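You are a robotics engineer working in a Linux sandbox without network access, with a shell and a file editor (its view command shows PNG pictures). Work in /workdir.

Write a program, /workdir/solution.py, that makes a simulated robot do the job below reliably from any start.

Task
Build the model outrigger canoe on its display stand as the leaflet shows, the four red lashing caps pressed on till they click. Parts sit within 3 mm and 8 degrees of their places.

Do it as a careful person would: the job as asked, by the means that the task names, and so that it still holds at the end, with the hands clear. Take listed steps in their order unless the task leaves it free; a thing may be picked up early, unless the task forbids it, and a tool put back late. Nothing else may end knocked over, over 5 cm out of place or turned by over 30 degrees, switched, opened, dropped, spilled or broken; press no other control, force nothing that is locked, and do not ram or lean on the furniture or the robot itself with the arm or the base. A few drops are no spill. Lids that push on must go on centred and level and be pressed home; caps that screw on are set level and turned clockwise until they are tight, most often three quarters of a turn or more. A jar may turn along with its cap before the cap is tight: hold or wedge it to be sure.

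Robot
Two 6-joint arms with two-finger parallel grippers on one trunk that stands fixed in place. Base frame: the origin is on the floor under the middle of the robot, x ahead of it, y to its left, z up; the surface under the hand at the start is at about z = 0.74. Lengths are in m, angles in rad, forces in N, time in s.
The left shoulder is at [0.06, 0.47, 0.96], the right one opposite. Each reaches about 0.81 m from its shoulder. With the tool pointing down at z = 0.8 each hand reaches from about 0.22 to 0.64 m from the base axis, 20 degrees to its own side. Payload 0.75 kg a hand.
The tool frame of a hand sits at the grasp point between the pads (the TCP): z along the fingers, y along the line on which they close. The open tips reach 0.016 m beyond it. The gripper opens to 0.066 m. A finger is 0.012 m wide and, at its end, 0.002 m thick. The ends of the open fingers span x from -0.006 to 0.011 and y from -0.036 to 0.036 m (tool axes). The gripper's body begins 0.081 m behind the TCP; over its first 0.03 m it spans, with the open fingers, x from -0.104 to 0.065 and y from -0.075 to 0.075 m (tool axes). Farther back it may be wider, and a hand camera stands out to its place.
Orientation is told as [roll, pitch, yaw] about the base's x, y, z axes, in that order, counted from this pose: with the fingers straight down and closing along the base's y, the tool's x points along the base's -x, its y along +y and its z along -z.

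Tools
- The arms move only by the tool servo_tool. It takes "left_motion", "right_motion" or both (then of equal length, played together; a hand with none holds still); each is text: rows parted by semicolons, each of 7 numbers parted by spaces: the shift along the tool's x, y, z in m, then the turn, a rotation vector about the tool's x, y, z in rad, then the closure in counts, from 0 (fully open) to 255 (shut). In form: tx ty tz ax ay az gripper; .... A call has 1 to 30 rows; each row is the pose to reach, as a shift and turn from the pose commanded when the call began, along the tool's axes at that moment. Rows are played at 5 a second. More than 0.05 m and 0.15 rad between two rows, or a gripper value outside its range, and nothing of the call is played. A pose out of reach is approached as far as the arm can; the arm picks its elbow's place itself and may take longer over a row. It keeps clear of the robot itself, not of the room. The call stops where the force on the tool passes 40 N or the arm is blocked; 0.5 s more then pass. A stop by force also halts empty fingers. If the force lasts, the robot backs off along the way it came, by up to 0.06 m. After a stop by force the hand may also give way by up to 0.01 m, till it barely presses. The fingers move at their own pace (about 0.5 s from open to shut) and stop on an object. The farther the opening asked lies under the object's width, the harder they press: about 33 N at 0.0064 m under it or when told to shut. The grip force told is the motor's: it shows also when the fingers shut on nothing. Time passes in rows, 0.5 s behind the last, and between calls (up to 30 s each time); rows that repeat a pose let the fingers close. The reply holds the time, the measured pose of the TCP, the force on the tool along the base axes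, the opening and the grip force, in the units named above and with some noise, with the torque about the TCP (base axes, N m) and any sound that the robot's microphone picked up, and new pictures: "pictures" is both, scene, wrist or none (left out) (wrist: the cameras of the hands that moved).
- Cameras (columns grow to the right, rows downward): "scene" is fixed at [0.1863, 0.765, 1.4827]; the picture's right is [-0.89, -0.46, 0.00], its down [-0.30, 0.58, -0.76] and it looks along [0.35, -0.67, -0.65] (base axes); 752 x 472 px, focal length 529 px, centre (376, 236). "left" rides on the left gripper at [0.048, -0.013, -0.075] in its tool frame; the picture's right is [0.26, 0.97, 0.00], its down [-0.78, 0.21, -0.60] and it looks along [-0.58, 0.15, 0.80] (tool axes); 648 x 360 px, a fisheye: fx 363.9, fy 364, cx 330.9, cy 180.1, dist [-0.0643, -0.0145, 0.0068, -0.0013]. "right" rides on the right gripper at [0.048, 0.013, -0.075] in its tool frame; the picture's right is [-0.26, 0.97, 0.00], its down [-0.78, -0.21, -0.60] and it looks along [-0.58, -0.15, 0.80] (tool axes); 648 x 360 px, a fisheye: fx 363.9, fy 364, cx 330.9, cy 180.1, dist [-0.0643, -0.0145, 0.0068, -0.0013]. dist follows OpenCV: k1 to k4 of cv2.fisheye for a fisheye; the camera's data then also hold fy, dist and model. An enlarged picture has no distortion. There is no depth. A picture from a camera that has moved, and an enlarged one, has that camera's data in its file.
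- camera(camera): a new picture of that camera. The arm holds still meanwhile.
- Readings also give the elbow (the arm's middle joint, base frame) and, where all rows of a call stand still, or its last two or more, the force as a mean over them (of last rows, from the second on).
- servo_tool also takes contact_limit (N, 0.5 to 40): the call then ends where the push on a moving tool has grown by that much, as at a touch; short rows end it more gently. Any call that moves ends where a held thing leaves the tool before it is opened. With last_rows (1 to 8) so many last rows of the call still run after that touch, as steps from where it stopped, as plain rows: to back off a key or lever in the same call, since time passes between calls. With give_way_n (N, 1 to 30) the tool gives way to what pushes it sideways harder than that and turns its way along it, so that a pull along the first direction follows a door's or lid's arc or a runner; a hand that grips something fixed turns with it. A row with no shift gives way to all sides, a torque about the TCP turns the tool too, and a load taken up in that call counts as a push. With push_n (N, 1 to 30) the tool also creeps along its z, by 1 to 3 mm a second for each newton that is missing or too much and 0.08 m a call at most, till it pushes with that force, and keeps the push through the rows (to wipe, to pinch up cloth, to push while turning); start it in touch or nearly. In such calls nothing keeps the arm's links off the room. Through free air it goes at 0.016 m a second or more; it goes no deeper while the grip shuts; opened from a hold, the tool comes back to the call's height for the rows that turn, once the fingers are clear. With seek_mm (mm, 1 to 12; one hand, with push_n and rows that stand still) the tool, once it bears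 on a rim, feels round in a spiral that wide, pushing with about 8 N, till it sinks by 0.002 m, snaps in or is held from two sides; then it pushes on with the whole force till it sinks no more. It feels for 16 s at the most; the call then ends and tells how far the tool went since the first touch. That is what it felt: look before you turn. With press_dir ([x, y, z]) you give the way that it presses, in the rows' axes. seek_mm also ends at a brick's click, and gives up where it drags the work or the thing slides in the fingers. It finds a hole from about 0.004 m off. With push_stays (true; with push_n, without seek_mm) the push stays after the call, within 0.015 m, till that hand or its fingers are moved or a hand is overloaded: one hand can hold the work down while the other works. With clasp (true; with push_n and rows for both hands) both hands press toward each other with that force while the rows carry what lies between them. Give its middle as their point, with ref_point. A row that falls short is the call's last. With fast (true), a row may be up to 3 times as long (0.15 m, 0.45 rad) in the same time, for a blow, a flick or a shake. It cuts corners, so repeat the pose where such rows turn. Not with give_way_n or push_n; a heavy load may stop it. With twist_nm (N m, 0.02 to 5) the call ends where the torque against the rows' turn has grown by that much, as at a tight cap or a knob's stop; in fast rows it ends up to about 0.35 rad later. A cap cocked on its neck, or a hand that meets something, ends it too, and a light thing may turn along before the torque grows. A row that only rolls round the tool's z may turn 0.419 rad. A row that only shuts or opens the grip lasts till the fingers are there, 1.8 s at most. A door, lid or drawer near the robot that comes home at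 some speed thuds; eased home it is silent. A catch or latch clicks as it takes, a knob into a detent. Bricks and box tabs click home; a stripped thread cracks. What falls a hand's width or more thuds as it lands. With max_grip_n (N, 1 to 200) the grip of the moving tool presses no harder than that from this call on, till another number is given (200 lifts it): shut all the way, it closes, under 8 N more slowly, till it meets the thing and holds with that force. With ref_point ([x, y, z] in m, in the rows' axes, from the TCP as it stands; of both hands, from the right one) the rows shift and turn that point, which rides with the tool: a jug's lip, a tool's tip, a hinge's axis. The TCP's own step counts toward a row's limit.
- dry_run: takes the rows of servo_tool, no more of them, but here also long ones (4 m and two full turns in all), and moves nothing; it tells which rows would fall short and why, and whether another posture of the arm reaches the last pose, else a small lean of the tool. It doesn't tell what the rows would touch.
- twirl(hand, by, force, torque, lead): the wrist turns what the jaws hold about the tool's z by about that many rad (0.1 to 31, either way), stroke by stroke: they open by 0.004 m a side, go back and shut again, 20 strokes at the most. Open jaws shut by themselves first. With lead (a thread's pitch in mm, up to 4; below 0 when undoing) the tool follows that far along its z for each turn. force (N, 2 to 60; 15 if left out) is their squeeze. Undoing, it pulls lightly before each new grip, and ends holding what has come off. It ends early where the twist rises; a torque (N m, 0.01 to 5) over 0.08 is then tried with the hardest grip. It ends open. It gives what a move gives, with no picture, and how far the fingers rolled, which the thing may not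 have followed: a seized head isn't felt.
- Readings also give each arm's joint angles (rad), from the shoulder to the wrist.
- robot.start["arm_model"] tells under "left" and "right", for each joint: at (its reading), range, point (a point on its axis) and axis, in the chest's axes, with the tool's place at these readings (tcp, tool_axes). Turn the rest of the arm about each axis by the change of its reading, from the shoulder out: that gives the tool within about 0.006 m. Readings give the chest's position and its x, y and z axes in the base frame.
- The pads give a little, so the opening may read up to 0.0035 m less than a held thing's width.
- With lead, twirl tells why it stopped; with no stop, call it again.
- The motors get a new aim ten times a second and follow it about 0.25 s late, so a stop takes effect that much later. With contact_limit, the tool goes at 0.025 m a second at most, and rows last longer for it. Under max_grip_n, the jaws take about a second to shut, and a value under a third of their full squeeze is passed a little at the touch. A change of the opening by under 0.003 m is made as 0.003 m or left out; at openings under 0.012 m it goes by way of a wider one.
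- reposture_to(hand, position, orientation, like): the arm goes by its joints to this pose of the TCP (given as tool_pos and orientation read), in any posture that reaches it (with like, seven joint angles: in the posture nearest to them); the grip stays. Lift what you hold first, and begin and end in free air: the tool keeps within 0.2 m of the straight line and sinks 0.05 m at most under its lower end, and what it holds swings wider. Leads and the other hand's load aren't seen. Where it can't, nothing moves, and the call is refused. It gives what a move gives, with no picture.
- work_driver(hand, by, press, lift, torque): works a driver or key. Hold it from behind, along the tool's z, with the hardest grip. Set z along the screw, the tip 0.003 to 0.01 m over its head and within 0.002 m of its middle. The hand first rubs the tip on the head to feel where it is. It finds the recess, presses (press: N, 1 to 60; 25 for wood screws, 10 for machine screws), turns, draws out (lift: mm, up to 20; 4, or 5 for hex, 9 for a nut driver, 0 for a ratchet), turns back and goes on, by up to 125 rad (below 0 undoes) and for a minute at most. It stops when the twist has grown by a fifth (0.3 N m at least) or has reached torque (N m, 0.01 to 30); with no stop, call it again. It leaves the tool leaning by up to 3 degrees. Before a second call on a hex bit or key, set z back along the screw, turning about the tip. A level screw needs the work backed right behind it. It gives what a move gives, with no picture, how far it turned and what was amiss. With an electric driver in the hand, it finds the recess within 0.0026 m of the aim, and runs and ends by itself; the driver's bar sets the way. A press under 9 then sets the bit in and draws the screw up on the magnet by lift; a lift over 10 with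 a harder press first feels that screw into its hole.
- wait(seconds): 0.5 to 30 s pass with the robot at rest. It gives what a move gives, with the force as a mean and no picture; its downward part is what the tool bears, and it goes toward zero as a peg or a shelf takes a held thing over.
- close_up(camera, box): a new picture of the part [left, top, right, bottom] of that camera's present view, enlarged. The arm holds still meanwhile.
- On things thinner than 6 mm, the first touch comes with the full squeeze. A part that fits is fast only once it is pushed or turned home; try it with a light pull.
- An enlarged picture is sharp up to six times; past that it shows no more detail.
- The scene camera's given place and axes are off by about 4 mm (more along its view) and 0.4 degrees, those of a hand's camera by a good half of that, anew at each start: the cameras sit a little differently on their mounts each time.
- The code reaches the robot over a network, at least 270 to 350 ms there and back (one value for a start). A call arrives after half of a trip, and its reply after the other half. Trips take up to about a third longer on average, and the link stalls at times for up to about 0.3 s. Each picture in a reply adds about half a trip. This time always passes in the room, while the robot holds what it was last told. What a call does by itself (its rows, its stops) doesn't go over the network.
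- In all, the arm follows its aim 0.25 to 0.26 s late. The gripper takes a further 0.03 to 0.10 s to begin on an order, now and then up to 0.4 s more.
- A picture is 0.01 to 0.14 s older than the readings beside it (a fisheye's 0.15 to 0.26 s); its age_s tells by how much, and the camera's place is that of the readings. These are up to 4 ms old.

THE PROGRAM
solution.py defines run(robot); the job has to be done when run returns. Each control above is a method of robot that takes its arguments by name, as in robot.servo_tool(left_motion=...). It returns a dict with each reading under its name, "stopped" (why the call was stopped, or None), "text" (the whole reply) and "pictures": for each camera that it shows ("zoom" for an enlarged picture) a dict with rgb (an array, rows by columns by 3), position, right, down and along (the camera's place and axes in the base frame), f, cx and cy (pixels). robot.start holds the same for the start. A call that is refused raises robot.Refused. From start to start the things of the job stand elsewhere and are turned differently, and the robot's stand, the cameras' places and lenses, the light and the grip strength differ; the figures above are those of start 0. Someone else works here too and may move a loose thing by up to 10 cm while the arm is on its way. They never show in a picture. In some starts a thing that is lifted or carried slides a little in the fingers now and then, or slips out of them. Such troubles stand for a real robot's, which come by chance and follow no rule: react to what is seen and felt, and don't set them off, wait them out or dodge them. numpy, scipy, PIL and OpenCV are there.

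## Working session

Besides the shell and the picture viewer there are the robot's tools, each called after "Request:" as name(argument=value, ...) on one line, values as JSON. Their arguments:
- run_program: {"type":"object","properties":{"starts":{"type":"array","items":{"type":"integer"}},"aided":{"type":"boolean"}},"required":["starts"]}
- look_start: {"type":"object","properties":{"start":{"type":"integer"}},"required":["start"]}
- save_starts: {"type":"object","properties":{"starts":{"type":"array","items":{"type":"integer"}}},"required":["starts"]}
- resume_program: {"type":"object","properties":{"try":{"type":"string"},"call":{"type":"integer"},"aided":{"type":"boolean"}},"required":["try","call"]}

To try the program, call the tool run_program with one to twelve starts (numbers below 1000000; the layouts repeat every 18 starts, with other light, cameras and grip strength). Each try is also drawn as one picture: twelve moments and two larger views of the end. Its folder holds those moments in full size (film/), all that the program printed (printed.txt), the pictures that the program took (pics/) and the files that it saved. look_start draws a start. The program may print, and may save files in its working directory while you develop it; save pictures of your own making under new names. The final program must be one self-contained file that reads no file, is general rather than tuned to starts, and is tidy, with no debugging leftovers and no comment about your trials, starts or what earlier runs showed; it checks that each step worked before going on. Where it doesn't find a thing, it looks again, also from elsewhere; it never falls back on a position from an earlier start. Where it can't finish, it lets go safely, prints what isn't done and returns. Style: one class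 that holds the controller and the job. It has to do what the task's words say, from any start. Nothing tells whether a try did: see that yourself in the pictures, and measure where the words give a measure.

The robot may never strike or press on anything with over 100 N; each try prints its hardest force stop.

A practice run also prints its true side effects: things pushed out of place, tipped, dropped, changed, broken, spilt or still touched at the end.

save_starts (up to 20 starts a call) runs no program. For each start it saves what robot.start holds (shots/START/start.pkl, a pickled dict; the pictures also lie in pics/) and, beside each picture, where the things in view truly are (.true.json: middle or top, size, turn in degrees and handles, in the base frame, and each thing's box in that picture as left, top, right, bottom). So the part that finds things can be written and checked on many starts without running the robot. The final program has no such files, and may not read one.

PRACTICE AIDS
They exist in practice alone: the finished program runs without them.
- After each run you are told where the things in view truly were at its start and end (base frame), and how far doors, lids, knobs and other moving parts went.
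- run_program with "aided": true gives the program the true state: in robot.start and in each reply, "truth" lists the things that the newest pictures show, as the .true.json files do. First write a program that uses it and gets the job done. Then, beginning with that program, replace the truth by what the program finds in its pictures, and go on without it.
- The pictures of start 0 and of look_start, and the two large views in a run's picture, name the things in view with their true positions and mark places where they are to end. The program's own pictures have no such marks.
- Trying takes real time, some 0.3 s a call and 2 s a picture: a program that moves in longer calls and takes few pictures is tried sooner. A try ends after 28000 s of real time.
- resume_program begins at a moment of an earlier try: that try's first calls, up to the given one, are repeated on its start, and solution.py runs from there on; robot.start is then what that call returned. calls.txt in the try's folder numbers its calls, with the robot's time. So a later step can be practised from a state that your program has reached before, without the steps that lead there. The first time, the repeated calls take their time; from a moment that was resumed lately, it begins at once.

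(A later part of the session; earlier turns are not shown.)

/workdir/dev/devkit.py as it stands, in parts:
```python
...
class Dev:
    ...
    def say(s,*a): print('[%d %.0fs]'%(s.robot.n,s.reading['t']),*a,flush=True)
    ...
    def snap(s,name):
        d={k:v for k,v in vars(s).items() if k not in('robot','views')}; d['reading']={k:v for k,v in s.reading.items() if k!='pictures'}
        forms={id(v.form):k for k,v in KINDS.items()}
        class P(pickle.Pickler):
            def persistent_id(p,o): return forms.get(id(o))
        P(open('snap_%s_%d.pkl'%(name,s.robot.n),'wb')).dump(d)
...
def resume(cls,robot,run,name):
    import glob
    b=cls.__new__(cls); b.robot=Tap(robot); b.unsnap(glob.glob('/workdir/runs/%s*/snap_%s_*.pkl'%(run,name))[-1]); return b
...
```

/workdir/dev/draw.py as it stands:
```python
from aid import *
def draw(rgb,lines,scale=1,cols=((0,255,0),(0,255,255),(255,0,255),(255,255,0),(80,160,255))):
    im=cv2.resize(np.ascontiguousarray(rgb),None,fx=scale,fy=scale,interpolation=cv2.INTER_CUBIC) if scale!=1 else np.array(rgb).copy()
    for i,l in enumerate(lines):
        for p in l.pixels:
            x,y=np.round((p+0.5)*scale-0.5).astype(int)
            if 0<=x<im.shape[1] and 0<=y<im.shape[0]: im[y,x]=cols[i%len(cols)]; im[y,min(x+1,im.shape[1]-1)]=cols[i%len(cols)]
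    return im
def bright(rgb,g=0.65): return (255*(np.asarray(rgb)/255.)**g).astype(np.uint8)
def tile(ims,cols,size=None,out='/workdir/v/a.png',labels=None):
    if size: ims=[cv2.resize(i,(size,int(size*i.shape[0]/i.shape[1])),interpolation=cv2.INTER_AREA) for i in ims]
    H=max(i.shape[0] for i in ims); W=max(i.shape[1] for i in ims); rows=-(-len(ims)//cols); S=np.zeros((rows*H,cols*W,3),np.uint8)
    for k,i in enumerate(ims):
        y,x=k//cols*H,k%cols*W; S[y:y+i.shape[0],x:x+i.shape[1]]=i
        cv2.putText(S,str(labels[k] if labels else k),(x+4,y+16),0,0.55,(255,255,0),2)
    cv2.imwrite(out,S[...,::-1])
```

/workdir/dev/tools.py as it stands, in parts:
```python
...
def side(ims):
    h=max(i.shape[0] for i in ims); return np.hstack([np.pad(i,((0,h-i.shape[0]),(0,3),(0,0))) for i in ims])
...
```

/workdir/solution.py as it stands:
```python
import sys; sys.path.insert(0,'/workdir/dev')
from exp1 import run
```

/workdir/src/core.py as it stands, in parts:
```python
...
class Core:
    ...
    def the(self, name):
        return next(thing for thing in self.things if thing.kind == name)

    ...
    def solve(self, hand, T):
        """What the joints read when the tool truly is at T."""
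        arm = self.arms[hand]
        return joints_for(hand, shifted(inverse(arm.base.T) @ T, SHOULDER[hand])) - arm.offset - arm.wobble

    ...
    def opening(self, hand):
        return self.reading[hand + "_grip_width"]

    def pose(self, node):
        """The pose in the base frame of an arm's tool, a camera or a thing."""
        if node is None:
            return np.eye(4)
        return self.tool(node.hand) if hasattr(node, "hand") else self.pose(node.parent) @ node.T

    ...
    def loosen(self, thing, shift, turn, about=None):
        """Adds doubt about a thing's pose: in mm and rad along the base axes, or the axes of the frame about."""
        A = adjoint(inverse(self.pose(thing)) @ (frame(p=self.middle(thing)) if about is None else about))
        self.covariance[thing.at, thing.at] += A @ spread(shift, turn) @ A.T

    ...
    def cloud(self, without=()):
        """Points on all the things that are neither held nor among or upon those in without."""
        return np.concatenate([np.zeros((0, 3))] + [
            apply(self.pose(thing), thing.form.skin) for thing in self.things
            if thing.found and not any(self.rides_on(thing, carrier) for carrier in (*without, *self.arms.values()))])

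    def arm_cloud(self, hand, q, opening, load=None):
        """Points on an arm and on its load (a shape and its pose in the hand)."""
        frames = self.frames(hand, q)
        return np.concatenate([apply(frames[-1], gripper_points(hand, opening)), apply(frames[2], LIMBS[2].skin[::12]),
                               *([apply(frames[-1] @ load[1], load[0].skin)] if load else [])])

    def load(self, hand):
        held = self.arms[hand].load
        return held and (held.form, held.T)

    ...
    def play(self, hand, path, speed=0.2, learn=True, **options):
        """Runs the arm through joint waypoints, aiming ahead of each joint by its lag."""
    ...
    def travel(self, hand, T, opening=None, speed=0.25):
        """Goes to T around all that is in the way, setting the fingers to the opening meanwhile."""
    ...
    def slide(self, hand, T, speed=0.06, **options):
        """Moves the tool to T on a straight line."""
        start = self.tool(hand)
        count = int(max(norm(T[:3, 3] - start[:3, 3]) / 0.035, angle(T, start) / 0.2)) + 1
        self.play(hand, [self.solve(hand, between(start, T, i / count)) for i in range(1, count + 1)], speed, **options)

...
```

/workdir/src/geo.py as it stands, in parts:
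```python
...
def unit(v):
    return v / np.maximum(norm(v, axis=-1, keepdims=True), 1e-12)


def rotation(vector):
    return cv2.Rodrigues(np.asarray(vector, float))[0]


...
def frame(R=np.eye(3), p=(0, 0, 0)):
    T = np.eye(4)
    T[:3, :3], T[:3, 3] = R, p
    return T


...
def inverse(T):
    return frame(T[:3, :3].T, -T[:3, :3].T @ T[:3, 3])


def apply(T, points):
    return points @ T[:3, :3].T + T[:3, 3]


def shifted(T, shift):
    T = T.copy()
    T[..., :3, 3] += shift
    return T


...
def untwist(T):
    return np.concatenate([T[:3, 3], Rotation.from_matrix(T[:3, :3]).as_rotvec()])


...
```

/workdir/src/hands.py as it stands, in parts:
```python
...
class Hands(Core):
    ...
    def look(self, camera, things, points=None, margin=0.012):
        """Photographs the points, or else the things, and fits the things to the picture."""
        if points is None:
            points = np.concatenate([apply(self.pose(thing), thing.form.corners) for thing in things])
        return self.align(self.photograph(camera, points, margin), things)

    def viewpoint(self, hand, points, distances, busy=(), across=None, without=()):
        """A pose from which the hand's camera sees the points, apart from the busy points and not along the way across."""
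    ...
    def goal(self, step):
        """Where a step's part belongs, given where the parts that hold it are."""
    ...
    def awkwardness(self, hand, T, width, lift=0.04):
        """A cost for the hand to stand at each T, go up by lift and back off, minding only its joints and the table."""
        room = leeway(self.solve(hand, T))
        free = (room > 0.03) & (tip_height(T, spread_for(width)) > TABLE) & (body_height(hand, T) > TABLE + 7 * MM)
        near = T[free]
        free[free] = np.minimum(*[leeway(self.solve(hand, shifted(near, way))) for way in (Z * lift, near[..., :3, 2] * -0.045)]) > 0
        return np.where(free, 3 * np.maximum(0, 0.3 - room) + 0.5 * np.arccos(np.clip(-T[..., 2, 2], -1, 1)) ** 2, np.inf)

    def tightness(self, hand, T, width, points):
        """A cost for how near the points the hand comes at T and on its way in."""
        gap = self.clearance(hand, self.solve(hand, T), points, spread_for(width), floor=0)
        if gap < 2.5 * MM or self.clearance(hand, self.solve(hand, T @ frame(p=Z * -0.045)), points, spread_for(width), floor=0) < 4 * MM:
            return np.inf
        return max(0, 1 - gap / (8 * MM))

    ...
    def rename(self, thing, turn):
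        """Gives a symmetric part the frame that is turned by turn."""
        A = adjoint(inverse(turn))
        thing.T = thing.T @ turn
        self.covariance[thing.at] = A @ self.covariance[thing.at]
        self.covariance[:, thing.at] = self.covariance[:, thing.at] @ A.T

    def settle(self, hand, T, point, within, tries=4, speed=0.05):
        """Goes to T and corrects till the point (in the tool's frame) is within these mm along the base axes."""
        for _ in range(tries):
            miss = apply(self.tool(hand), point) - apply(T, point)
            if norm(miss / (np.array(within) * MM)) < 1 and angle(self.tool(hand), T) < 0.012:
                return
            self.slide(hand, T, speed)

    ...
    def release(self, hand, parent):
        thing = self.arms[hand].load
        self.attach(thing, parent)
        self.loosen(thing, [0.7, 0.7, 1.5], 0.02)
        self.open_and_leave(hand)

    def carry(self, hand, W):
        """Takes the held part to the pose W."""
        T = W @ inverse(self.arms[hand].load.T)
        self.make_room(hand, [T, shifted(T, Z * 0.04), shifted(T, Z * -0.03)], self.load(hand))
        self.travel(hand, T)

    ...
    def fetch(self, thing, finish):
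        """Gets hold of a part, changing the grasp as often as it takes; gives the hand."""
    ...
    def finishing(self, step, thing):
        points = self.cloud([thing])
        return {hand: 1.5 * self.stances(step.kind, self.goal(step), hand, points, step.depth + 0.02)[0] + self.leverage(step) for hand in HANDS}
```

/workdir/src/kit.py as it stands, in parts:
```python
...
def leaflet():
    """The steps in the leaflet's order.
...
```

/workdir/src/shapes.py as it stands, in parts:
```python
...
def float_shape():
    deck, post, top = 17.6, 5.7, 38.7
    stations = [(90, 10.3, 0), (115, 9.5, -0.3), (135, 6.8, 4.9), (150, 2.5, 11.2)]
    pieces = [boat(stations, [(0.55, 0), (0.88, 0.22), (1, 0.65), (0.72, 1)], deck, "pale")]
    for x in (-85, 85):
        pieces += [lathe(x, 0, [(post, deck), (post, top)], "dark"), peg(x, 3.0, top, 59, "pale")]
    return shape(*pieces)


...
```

```bash
cd /workdir/src && sed -i 's/(115, 9.5, -0.3)/(115, 9.5, 0)/' shapes.py && cat > fit.py <<'E'
from hands import *


class Fit(Hands):
    # -------------------------------------------------------------- fitting a part

    def note(self, *words):
        pass

    def miss(self, step):
        """The twist from a part's place to where it is."""
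        return untwist(inverse(self.goal(step)) @ self.pose(step.thing))

    def height(self, step):
        """How far the highest of a part's joints is from being home."""
        return (apply(inverse(self.goal(step)) @ self.pose(step.thing), step.points) - step.points)[:, 2].max()

    def above(self, step, height):
        """The tool's pose that has the held part this high over its place."""
        return self.goal(step) @ frame(p=Z * height) @ inverse(step.thing.T)

    def watch(self, step, hand):
        """Brings the other hand's camera to see the joints from another side."""
        other, T = OTHER[hand], self.above(step, 0)
        points = np.concatenate([apply(shifted(self.goal(step), Z * (step.depth + z)), step.points) for z in (0.003, 0.01)])
        busy = np.concatenate([self.arm_cloud(hand, self.solve(hand, shifted(T, Z * z)), 0.03, self.load(hand)) for z in (0, 0.05)])
        across = unit(points.mean(0) - (T @ self.arms[hand].camera.T)[:3, 3])
        view = self.viewpoint(other, points, (0.2, 0.36), busy, across, [step.thing])
        if view is not None:
            self.travel(other, view, WIDEST)

    def inspect(self, step, hand):
        things = [step.thing, *[host.thing for host in step.hosts if host is step.hosts[0] is not None or host is not step.hosts[0]]][:3]
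        things = list({id(thing): thing for thing in things}.values())
        points = np.concatenate([apply(self.pose(step.thing), step.points), apply(shifted(self.goal(step), Z * step.depth), step.points)])
        for camera in (hand, OTHER[hand]):
            scores = self.look(self.arms[camera].camera, things, points, 0.035)
            self.note("  ", camera, scores, "rel", self.rel(step))

    def rel(self, step):
        d = self.miss(step)
        return np.r_[d[:3] * 1e3, np.degrees(d[3:])].round(1)

    def present(self, step, hand):
        """Brings the held part over its place."""
        thing, points, width = step.thing, self.cloud(), self.arms[hand].grasp.width
        turns = KINDS[thing.kind].turns
        tools = self.goal(step) @ turns @ inverse(thing.T)
        costs = self.awkwardness(hand, tools, width, step.depth + 0.02) + [min(9, self.tightness(hand, T, width, points)) for T in tools]
        self.rename(thing, inverse(turns[np.argmin(costs)]))
        self.carry(hand, shifted(self.goal(step), Z * (step.depth + 0.02)))
        self.watch(step, hand)
        self.loosen(thing, 0.5, 0.02)
        self.inspect(step, hand)
        self.settle(hand, self.above(step, step.depth + 0.004), apply(thing.T, step.points.mean(0)), [1, 1, 1.5])
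        self.inspect(step, hand)
        self.settle(hand, self.above(step, step.depth + 0.003), apply(thing.T, step.points.mean(0)), [0.7, 0.7, 1.5])
        self.note("hover", self.rel(step))

    def wiggle(self, step, hand, height, radius):
        T, centre = self.above(step, height), apply(self.pose(step.thing), step.points.mean(0))
        sway = 8 * radius * (len(step.points) > 1)
        path = [frame(rotation(Z * sway * math.sin(2.3 * a)), centre + radius * np.array([math.cos(a), math.sin(a), 0])) @ shifted(T, -centre)
                for a in np.arange(9) * np.pi / 4]
        self.play(hand, [self.solve(hand, W) for W in (*path, T)], 0.05, learn=False)

    def lower(self, step, hand, until=1.2 * MM):
        aim = step.depth
        while True:
            aim = max(aim - 4 * MM, -3 * MM)
            self.slide(hand, self.above(step, aim), 0.03, learn=False)
            height = self.height(step)
            self.note("  down", round(aim * 1e3, 1), self.rel(step), self.reading[hand + "_contact_force"])
            if height < until:
                return True
            if height - aim > 2.6 * MM:
                for radius in (1, 1.8, 2.6):
                    self.wiggle(step, hand, height - 3 * MM, radius * MM)
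                    self.note("  wiggle", radius, self.rel(step), self.reading[hand + "_contact_force"])
                    if self.height(step) < max(height - 1.7 * MM, until):
                        break
                else:
                    return False
                aim = self.height(step)
                if aim < until:
                    return True
E
cd ../dev && cat > exp2.py <<'E'
from devkit import *
from fit import *
class Exp(Dev,Fit):
    keep=True
    def note(b,*a): b.say(*a)
    def plan(b,*a,**k):
        c,h=super().plan(*a,**k); b.say('plan %.2f'%c,h.hand,h.grasp.point*1e3,h.grasp.T[:3,2],h.change and (h.change.T[:3,3],h.change.taker and h.change.taker.point*1e3)); return c,h
    def pick(b,th,hand,g):
        super().pick(th,hand,g); b.say('grip',hand,b.opening(hand),b.reading[hand+'_finger_force'])
    def take(b,i):
        step=b.steps[i]; th=step.thing=next(t for t in b.things if t.kind==step.kind and t.parent is None); b.say('---',i,step.kind)
        hand=b.fetch(th,b.finishing(step,th)); b.present(step,hand); b.snap('hover%d'%i); return step,hand
    def letgo(b,step,hand):
        b.inspect(step,hand); b.release(hand,b.the('stand')); b.inspect(step,hand); step.done=True
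    def do(b,i):
        step,hand=b.take(i); b.lower(step,hand); b.letgo(step,hand); b.snap('done%d'%i)
def get(robot,run,name):
    b=resume(Exp,robot,run,name); b.table=(0.25,0.68,-0.55,0.55); st=leaflet()
    for a,c in zip(st,b.steps): a.thing=c.thing; a.done=c.done
    b.steps=st; return b
def run(robot):
    b=get(robot,'015','done6'); b.do(7)
    step,hand=b.take(8)
    for h in np.arange(8,-13,-3):
        b.slide(hand,b.above(step,h*MM),0.03,learn=False); b.say(h,b.rel(step),b.reading[hand+'_contact_force'],[ (k,v) for k,v in b.reading.items() if 'sound' in k or 'click' in str(v) and k!='text'])
        if h in(5,-1,-7): 
            for t in b.things:
                if t.parent is b.the('stand'): b.loosen(t,0.3,0.02)
            b.inspect(step,hand); b.snap('press%d'%h)
        if 'click' in b.reading['text']: print(b.reading['text']); break
    b.letgo(step,hand); b.snap('done8')
E
echo "import sys; sys.path.insert(0,'/workdir/dev')
from exp2 import run" > ../solution.py; cat ../solution.py
```

```text
import sys; sys.path.insert(0,'/workdir/dev')
from exp2 import run
```

Request:
resume_program(try="015_start4", call=226, aided=false)

```text
start 4: the program ran to its end; ended at 519 s after 91 calls; force stops 0; side effects: none; picture: runs/016_start4/film.png
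truly, at the start (base frame, m): canoe display stand middle [0.518, 0.05, 0.758], turned -90.0 degrees; canoe hull middle [0.317, 0.033, 0.769], turned -87.0 degrees; outrigger float middle [0.383, 0.076, 0.769], turned -91.0 degrees; outrigger boom middle [0.344, -0.452, 0.749], turned 105.0 degrees; outrigger boom middle [0.593, -0.148, 0.749], turned 71.0 degrees; canoe seat middle [0.425, -0.268, 0.751], turned -16.0 degrees; canoe seat middle [0.319, -0.254, 0.751], turned 146.0 degrees; canoe seat middle [0.404, -0.341, 0.751], turned -107.0 degrees; bamboo platform middle [0.531, -0.435, 0.753], turned -66.0 degrees; tiki figure middle [0.43, 0.246, 0.764], turned -78.0 degrees; little drum middle [0.305, 0.273, 0.755], turned 162.0 degrees; carved prow middle [0.515, 0.229, 0.746], turned 158.0 degrees; tall stern post middle [0.46, 0.462, 0.791], turned -90.0 degrees; paddle middle [0.385, 0.45, 0.799], turned -90.0 degrees; paddle middle [0.385, 0.37, 0.799], turned -90.0 degrees; large beige sail middle [0.56, 0.443, 0.873], turned -90.0 degrees
truly, at the end (base frame, m): canoe display stand middle [0.37, 0.039, 0.758], turned -88.0 degrees; canoe hull middle [0.426, 0.041, 0.791], turned -87.0 degrees; outrigger float middle [0.309, 0.037, 0.792], turned -88.0 degrees; outrigger boom middle [0.371, -0.046, 0.812], turned 91.0 degrees; outrigger boom middle [0.379, 0.117, 0.8], turned -92.0 degrees; canoe seat middle [0.429, -0.006, 0.799], turned -87.0 degrees; canoe seat middle [0.426, 0.041, 0.799], turned 93.0 degrees; canoe seat middle [0.424, 0.087, 0.799], turned -87.0 degrees; bamboo platform middle [0.531, -0.435, 0.753], turned -66.0 degrees; tiki figure middle [0.397, 0.253, 0.751], turned -100.0 degrees; little drum middle [0.305, 0.273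, 0.755], turned 162.0 degrees; carved prow middle [0.515, 0.229, 0.746], turned 158.0 degrees; tall stern post middle [0.46, 0.462, 0.791], turned -90.0 degrees; paddle middle [0.385, 0.45, 0.799], turned -90.0 degrees; paddle middle [0.385, 0.37, 0.799], turned -90.0 degrees; large beige sail middle [0.56, 0.443, 0.873], turned -90.0 degrees
  38.6  2.1 -0.1  1. ]
[262 442s]    right [0.283 0.799 0.65 ] rel [ 0.2  2.  39.1  1.4 -0.6  1. ]
[267 448s]    left [0.461 0.781 0.25 ] rel [ 0.7  1.9 25.   0.2  0.1  0.3]
[268 448s]    right [0.33  0.777 0.333] rel [ 0.6  1.9 25.7  0.4  0.5  0.3]
[272 453s] hover [-0.7  3.  23.4  0.4 -0.2  0.4]
[273 454s]   down 15.0 [ 0.2  4.8 21.1  0.9 -0.5  0. ] [0.1, 5.6, 9.9]
[274 457s]   wiggle 1 [-0.5  3.9 22.3  0.4 -0.3  0.2] [12.3, -12.9, -3.0]
[275 460s]   wiggle 1.8 [-0.   4.  22.8  0.3 -0.3  0.1] [11.4, -11.4, -2.1]
[276 463s]   wiggle 2.6 [ 0.6  4.3 22.6  0.5 -0.4  0.2] [11.2, -11.8, -2.2]
[277 463s]    left [0.343 0.764 0.232] rel [ 1.1  4.8 22.9  0.6 -0.3 -0.1]
[278 463s]    right [0.281 0.693 0.625] rel [ 1.   4.8 23.2  0.5  0.1 -0.1]
[281 468s]    left [0.21  0.75  0.569] rel [-1.4  5.2 23.8  1.   0.5  0.7]
[282 468s]    right [0.336 0.571 0.721] rel [-1.5  5.4 23.4  1.3  1.1  0.7]
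[282 468s] --- 8 cap
[282 468s] plan 0.57 right [ 0.  0. 10.] [ 0.  0. -1.] None
[288 482s] grip right 0.0141 22.6
[293 495s]    right [0.65  0.769] rel [ 1.  -1.9 24.4 -1.5 -1.4 -0.5]
[294 495s]    left [0.596 0.792] rel [ 1.6 -1.2 25.9 -1.  -1.9 -0.4]
[297 499s]    right [0.71  0.761] rel [-0.1  0.1 12.  -0.6  0.1 -0.1]
[298 499s]    left [0.624 0.807] rel [ 0.1  0.3 12.4 -0.4  0.1  0. ]
[298 499s] hover [ 0.1  0.3 12.4 -0.4  0.1  0. ]
[299 502s] 8 [-0.6  0.4  9.6  0.3 -0.1  0.1] [5.1, 4.9, 5.7] []
[300 503s] 5 [-0.3  1.   8.4  0.3  0.2  0.1] [13.0, 14.8, 15.3] []
[301 503s]    right [0.655 0.823] rel [-0.9  1.   9.  -0.4 -0.2 -0.2]
[302 503s]    left [0.286 0.771] rel [-1.1  0.6  8.5 -0.1  0.  -0.2]
[303 506s] 2 [ 0.1  0.9  1.1 -0.  -0.2 -0.2] [10.5, 11.5, 10.8] []
[304 507s] -1 [-0.2  0.7  1.3  0.  -0.   0.1] [21.1, 20.5, -2.5] []
[305 507s]    right [0.692 0.825] rel [ 0.2  1.2  1.3  0.1 -0.1  0.1]
[306 507s]    left [0.483 0.808] rel [0.4 1.2 1.6 0.3 0.  0.1]
[307 509s] -4 [ 0.1  1.1  1.5  0.4  0.3 -0. ] [2.1, 1.2, 11.4] []
[308 510s] -7 [-0.5  1.6  1.6  0.5  0.4  0. ] [-6.5, -8.6, 12.3] []
[309 510s]    right [0.699 0.832] rel [ 0.1  1.1  1.2  0.3  0.7 -0.5]
[310 510s]    left [0.568 0.808] rel [ 0.2  1.1  1.6  0.5  0.2 -0.2]
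[311 513s] -10 [ 0.2  1.7  1.3  0.6  0.3 -0.1] [-10.7, -14.0, 16.0] []
[312 513s]    right [0.792 0.808] rel [ 0.2  1.5  1.2  0.5  0.3 -0.1]
[313 513s]    left [0.55  0.786] rel [ 0.3  1.3  1.   0.6  0.4 -0.1]
[316 518s]    right [0.771 0.786] rel [ 0.5  1.1  1.2  0.4 -0.2 -0. ]
[317 518s]    left [0.82  0.822] rel [ 0.4  0.5 -0.2  0.3 -0.1 -0. ]
```

```bash
cd /workdir/dev && head -20 ../runs/016_start4/printed.txt | cut -c1-200; python devkit.py 016 "(227,278)" 5 380; ls ../runs/016_start4/o/*.jpg | wc -l
```

```text
[226 368s] --- 7 boom
[226 368s] plan 5.18 right [ 0. 28.  6.] [ 0.    -0.407 -0.914] (array([ 0.356, -0.348,  0.74 ]), None)
[233 380s] grip right 0.014 23.1
[241 396s] plan 2.53 right [ 0. 28.  6.] [ 0.    -0.588 -0.809] (array([ 0.274, -0.029,  0.945]), array([0., 0., 6.]))
[248 412s] grip right 0.014 23.5
[258 432s] grip left 0.014 23.3
[258 432s] plan 0.17 left [0. 0. 6.] [ 0.    -0.407 -0.914] None
[261 442s]    left [0.306 0.79  0.737] rel [ 0.1  2.  38.6  2.1 -0.1  1. ]
[262 442s]    right [0.283 0.799 0.65 ] rel [ 0.2  2.  39.1  1.4 -0.6  1. ]
[267 448s]    left [0.461 0.781 0.25 ] rel [ 0.7  1.9 25.   0.2  0.1  0.3]
[268 448s]    right [0.33  0.777 0.333] rel [ 0.6  1.9 25.7  0.4  0.5  0.3]
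[272 453s] hover [-0.7  3.  23.4  0.4 -0.2  0.4]
[273 454s]   down 15.0 [ 0.2  4.8 21.1  0.9 -0.5  0. ] [0.1, 5.6, 9.9]
[274 457s]   wiggle 1 [-0.5  3.9 22.3  0.4 -0.3  0.2] [12.3, -12.9, -3.0]
[275 460s]   wiggle 1.8 [-0.   4.  22.8  0.3 -0.3  0.1] [11.4, -11.4, -2.1]
[276 463s]   wiggle 2.6 [ 0.6  4.3 22.6  0.5 -0.4  0.2] [11.2, -11.8, -2.2]
[277 463s]    left [0.343 0.764 0.232] rel [ 1.1  4.8 22.9  0.6 -0.3 -0.1]
[278 463s]    right [0.281 0.693 0.625] rel [ 1.   4.8 23.2  0.5  0.1 -0.1]
[281 468s]    left [0.21  0.75  0.569] rel [-1.4  5.2 23.8  1.   0.5  0.7]
[282 468s]    right [0.336 0.571 0.721] rel [-1.5  5.4 23.4  1.3  1.1  0.7]
32
```

View /workdir/v/a.png

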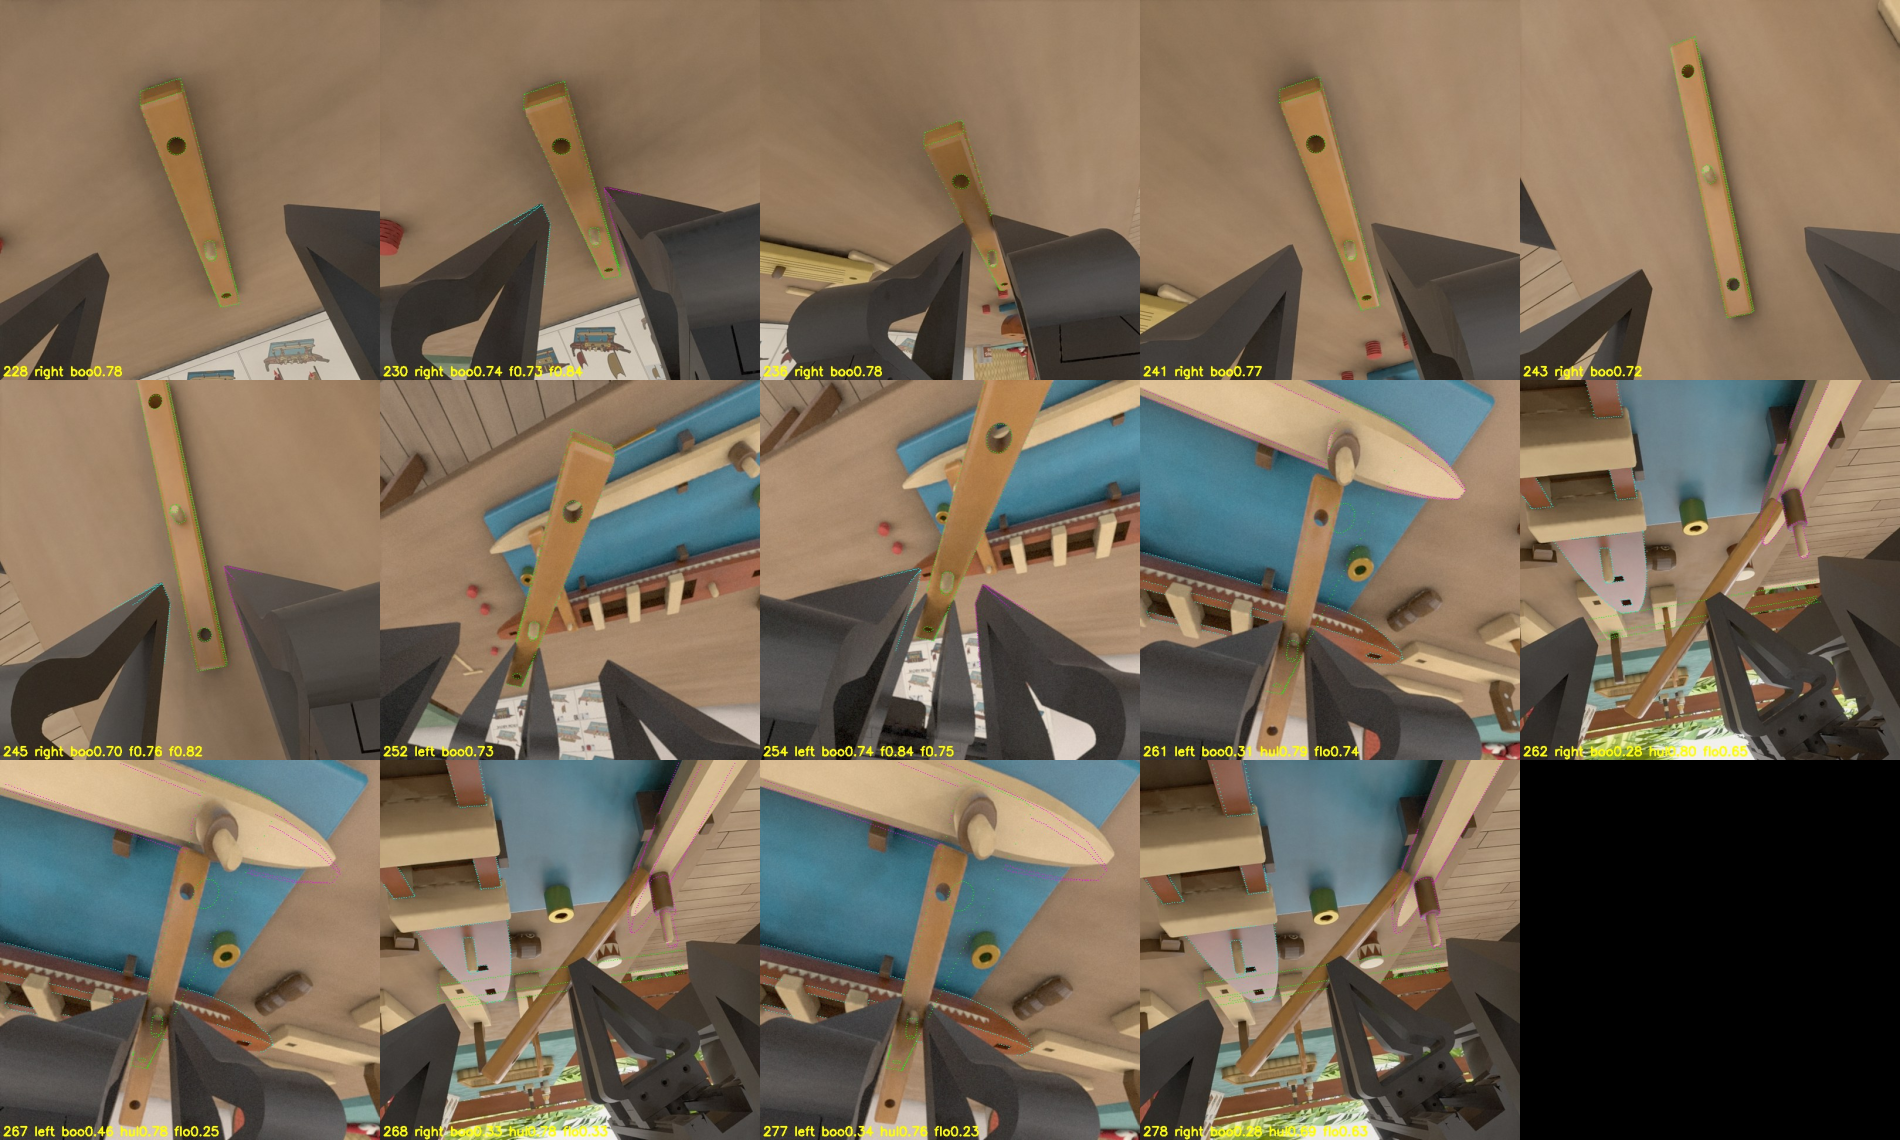

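```bash
cd /workdir/runs/016_start4 && sed -n '250,262p' calls.txt | cut -c1-260; ls film pics | head -40
```

```text
250 418.3 s servo_tool
251 423.4 s servo_tool
252 423.7 s close_up
253 425.6 s servo_tool
254 425.9 s close_up
255 427.6 s servo_tool
256 429.0 s servo_tool
257 430.2 s servo_tool
258 432.1 s servo_tool
259 435.3 s servo_tool
260 441.6 s servo_tool
261 442.0 s close_up
262 442.7 s close_up
film:
00_58s.png
01_78s.png
02_101s.png
03_124s.png
04_147s.png
05_178s.png
06_222s.png
07_261s.png
08_307s.png
09_364s.png
10_457s.png
11_519s.png

pics:
267_zoom.json
267_zoom.png
269_zoom.json
269_zoom.png
271_zoom.json
271_zoom.png
278_zoom.json
278_zoom.png
283_zoom.json
283_zoom.png
285_zoom.json
285_zoom.png
287_zoom.json
287_zoom.png
295_zoom.json
295_zoom.png
297_zoom.json
297_zoom.png
305_zoom.json
305_zoom.png
306_zoom.json
306_zoom.png
311_zoom.json
311_zoom.png
312_zoom.json
```

View /workdir/runs/016_start4/film.png

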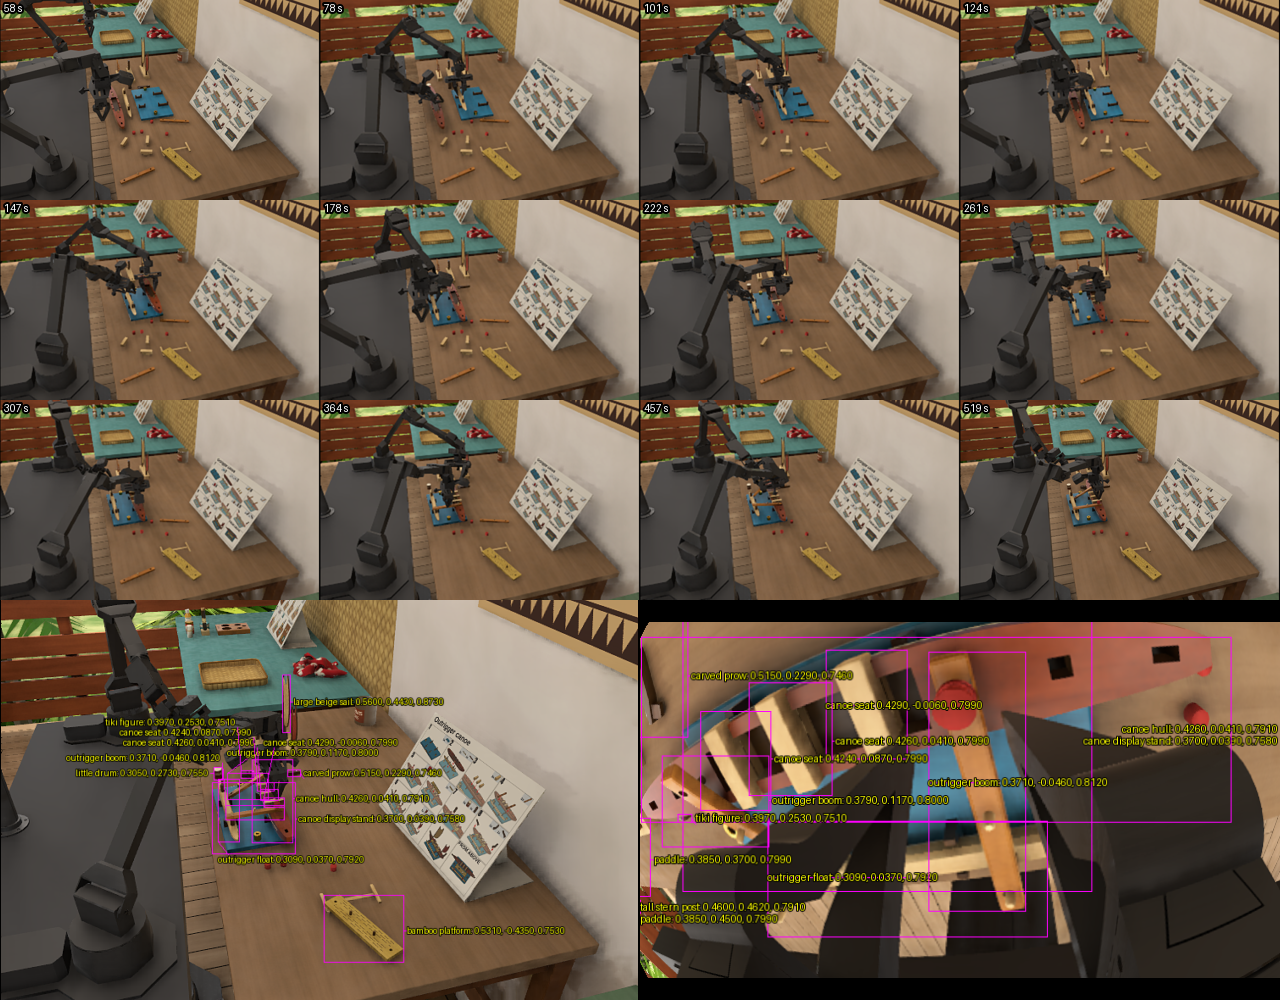

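```bash
cd /workdir && cat > dev/peek.py <<'E'
from draw import *
def run(robot):
    ims=[robot.camera(camera=c)['pictures'][c]['rgb'] for c in('left','right')]
    cv2.imwrite('peek.jpg',np.hstack(ims)[...,::-1]); print(robot.start['text'][:900])
E
sed -i 's/from exp2/from peek/' solution.py
```

```text
(no output)
```

Request:
resume_program(try="016_start4", call=258)

```text
start 4: the program ran to its end; ended at 433 s after 2 calls; force stops 0; side effects: canoe boom1 is still touched; picture: runs/017_start4/film.png
truly, at the start (base frame, m): canoe display stand middle [0.518, 0.05, 0.758], turned -90.0 degrees; canoe hull middle [0.317, 0.033, 0.769], turned -87.0 degrees; outrigger float middle [0.383, 0.076, 0.769], turned -91.0 degrees; outrigger boom middle [0.344, -0.452, 0.749], turned 105.0 degrees; outrigger boom middle [0.593, -0.148, 0.749], turned 71.0 degrees; canoe seat middle [0.425, -0.268, 0.751], turned -16.0 degrees; canoe seat middle [0.319, -0.254, 0.751], turned 146.0 degrees; canoe seat middle [0.404, -0.341, 0.751], turned -107.0 degrees; bamboo platform middle [0.531, -0.435, 0.753], turned -66.0 degrees; tiki figure middle [0.43, 0.246, 0.764], turned -78.0 degrees; little drum middle [0.305, 0.273, 0.755], turned 162.0 degrees; carved prow middle [0.515, 0.229, 0.746], turned 158.0 degrees; tall stern post middle [0.46, 0.462, 0.791], turned -90.0 degrees; paddle middle [0.385, 0.45, 0.799], turned -90.0 degrees; paddle middle [0.385, 0.37, 0.799], turned -90.0 degrees; large beige sail middle [0.56, 0.443, 0.873], turned -90.0 degrees
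truly, at the end (base frame, m): canoe display stand middle [0.371, 0.038, 0.758], turned -89.0 degrees; canoe hull middle [0.426, 0.039, 0.791], turned -89.0 degrees; outrigger float middle [0.31, 0.037, 0.791], turned -89.0 degrees; outrigger boom middle [0.37, -0.046, 0.811], turned 91.0 degrees; outrigger boom middle [0.278, -0.033, 0.958], turned -125.0 degrees; canoe seat middle [0.427, -0.007, 0.799], turned -89.0 degrees; canoe seat middle [0.426, 0.04, 0.799], turned 91.0 degrees; canoe seat middle [0.425, 0.086, 0.799], turned -89.0 degrees; bamboo platform middle [0.531, -0.435, 0.753], turned -66.0 degrees; tiki figure middle [0.397, 0.253, 0.751], turned -100.0 degrees; little drum middle [0.305, 0.273, 0.755], turned 162.0 degrees; carved prow middle [0.515, 0.229, 0.746], turned 158.0 degrees; tall stern post middle [0.46, 0.462, 0.791], turned -90.0 degrees; paddle middle [0.385, 0.45, 0.799], turned -90.0 degrees; paddle middle [0.385, 0.37, 0.799], turned -90.0 degrees; large beige sail middle [0.56, 0.443, 0.873], turned -90.0 degrees
t: 432.1
left_tool_pos: [0.2783, -0.0278, 0.9649]
left_orientation: [0.009, -0.44, -0.572]
left_contact_force: [2.1, -4.3, 8.7]
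left_ft_torque: [0.45, 0.08, 0.05]
left_grip_width: 0.014
left_finger_force: 22.9
left_joint angles: [1.26, 0.442, 0.0, 1.33, -0.325, 1.049, 0.805]
left_elbow: [0.1159, 0.297, 1.2059]
right_tool_pos: [0.3205, -0.0739, 1.0025]
right_orientation: [-0.01, 0.641, -0.642]
right_contact_force: [-13.5, -4.9, -18.1]
right_ft_torque: [-0.07, -0.33, -0.2]
right_grip_width: 0.027
right_finger_force: 0.0
right_joint angles: [0.74, 0.461, 0.0, 1.243, 0.625, 1.587, 1.34]
right_elbow: [0.1979, -0.3442, 1.2018]
right joints allow a turn about the tool's z of: [1.571, -4.363]
chest position: [0.0, -0.0001, 0.9601]
chest axes: [[1.0, 0.0, 0.0], [0.0, 1.0, 0.0], [0.0, 0.0, 1.0]]
```

Request:
resume_program(try="016_start4", call=303)

```text
start 4: the program ran to its end; ended at 507 s after 2 calls; force stops 0; side effects: canoe tie1 is still touched; picture: runs/018_start4/film.png
truly, at the start (base frame, m): canoe display stand middle [0.518, 0.05, 0.758], turned -90.0 degrees; canoe hull middle [0.317, 0.033, 0.769], turned -87.0 degrees; outrigger float middle [0.383, 0.076, 0.769], turned -91.0 degrees; outrigger boom middle [0.344, -0.452, 0.749], turned 105.0 degrees; outrigger boom middle [0.593, -0.148, 0.749], turned 71.0 degrees; canoe seat middle [0.425, -0.268, 0.751], turned -16.0 degrees; canoe seat middle [0.319, -0.254, 0.751], turned 146.0 degrees; canoe seat middle [0.404, -0.341, 0.751], turned -107.0 degrees; bamboo platform middle [0.531, -0.435, 0.753], turned -66.0 degrees; tiki figure middle [0.43, 0.246, 0.764], turned -78.0 degrees; little drum middle [0.305, 0.273, 0.755], turned 162.0 degrees; carved prow middle [0.515, 0.229, 0.746], turned 158.0 degrees; tall stern post middle [0.46, 0.462, 0.791], turned -90.0 degrees; paddle middle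 [0.385, 0.45, 0.799], turned -90.0 degrees; paddle middle [0.385, 0.37, 0.799], turned -90.0 degrees; large beige sail middle [0.56, 0.443, 0.873], turned -90.0 degrees
truly, at the end (base frame, m): canoe display stand middle [0.37, 0.038, 0.758], turned -88.0 degrees; canoe hull middle [0.425, 0.04, 0.792], turned -88.0 degrees; outrigger float middle [0.309, 0.037, 0.791], turned -88.0 degrees; outrigger boom middle [0.37, -0.046, 0.811], turned 91.0 degrees; outrigger boom middle [0.379, 0.116, 0.801], turned -92.0 degrees; canoe seat middle [0.428, -0.007, 0.8], turned -87.0 degrees; canoe seat middle [0.426, 0.04, 0.8], turned 93.0 degrees; canoe seat middle [0.424, 0.086, 0.8], turned -87.0 degrees; bamboo platform middle [0.531, -0.435, 0.753], turned -66.0 degrees; tiki figure middle [0.397, 0.253, 0.751], turned -100.0 degrees; little drum middle [0.305, 0.273, 0.755], turned 162.0 degrees; carved prow middle [0.515, 0.229, 0.746], turned 158.0 degrees; paddle middle [0.385, 0.45, 0.799], turned -90.0 degrees; paddle middle [0.385, 0.37, 0.799], turned -90.0 degrees; large beige sail middle [0.56, 0.443, 0.873], turned -90.0 degrees; small red sail middle [0.56, 0.326, 0.844], turned -90.0 degrees
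t: 505.6
left_tool_pos: [0.2824, 0.0705, 0.9337]
left_orientation: [0.284, -0.675, -1.011]
left_contact_force: [3.4, -9.1, -2.8]
left_ft_torque: [0.1, 0.08, 0.19]
left_grip_width: 0.0659
left_finger_force: 0.0
left_joint angles: [1.243, 0.126, 0.0, 2.033, -0.887, 0.559, 1.002]
left_elbow: [0.0909, 0.378, 1.2499]
right_tool_pos: [0.4283, -0.0539, 0.8334]
right_orientation: [-0.028, -0.049, 3.105]
right_contact_force: [10.7, 12.0, 11.4]
right_ft_torque: [-0.32, 0.3, 0.03]
right_grip_width: 0.0141
right_finger_force: 23.1
right_joint angles: [0.827, 0.867, 0.0, 0.958, 0.056, 1.326, -2.292]
right_elbow: [0.2409, -0.2732, 1.1088]
right joints allow a turn about the tool's z of: [5.236, -0.698]
chest position: [-0.0002, -0.0001, 0.9601]
chest axes: [[1.0, 0.0, 0.0002], [0.0, 1.0, 0.0], [-0.0002, 0.0, 1.0]]
```

View /workdir/runs/017_start4/peek.jpg

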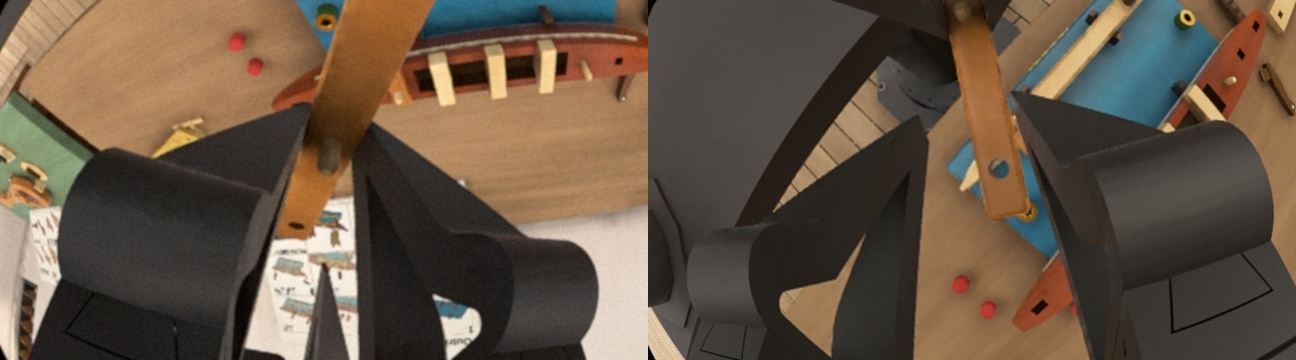

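```bash
cd /workdir/dev && python devkit.py 016 "(293,317)" 5 380; cat ../runs/018_start4/printed.txt | tail -5; ls ../runs/018_start4/
```

```text
right_joint angles: [0.827, 0.867, 0.0, 0.958, 0.056, 1.326, -2.292]
right_elbow: [0.2409, -0.2732, 1.1088]
right joints allow a turn about the tool's z of: [5.236, -0.698]
chest position: [-0.0002, -0.0001, 0.9601]
chest axes: [[1.0, 0.0, 0.0002], [0.0, 1.0, 0.0], [-0.0002, 0.0, 1.0]]
calls.txt
film
film.png
peek.jpg
pics
printed.txt
solution.py
```

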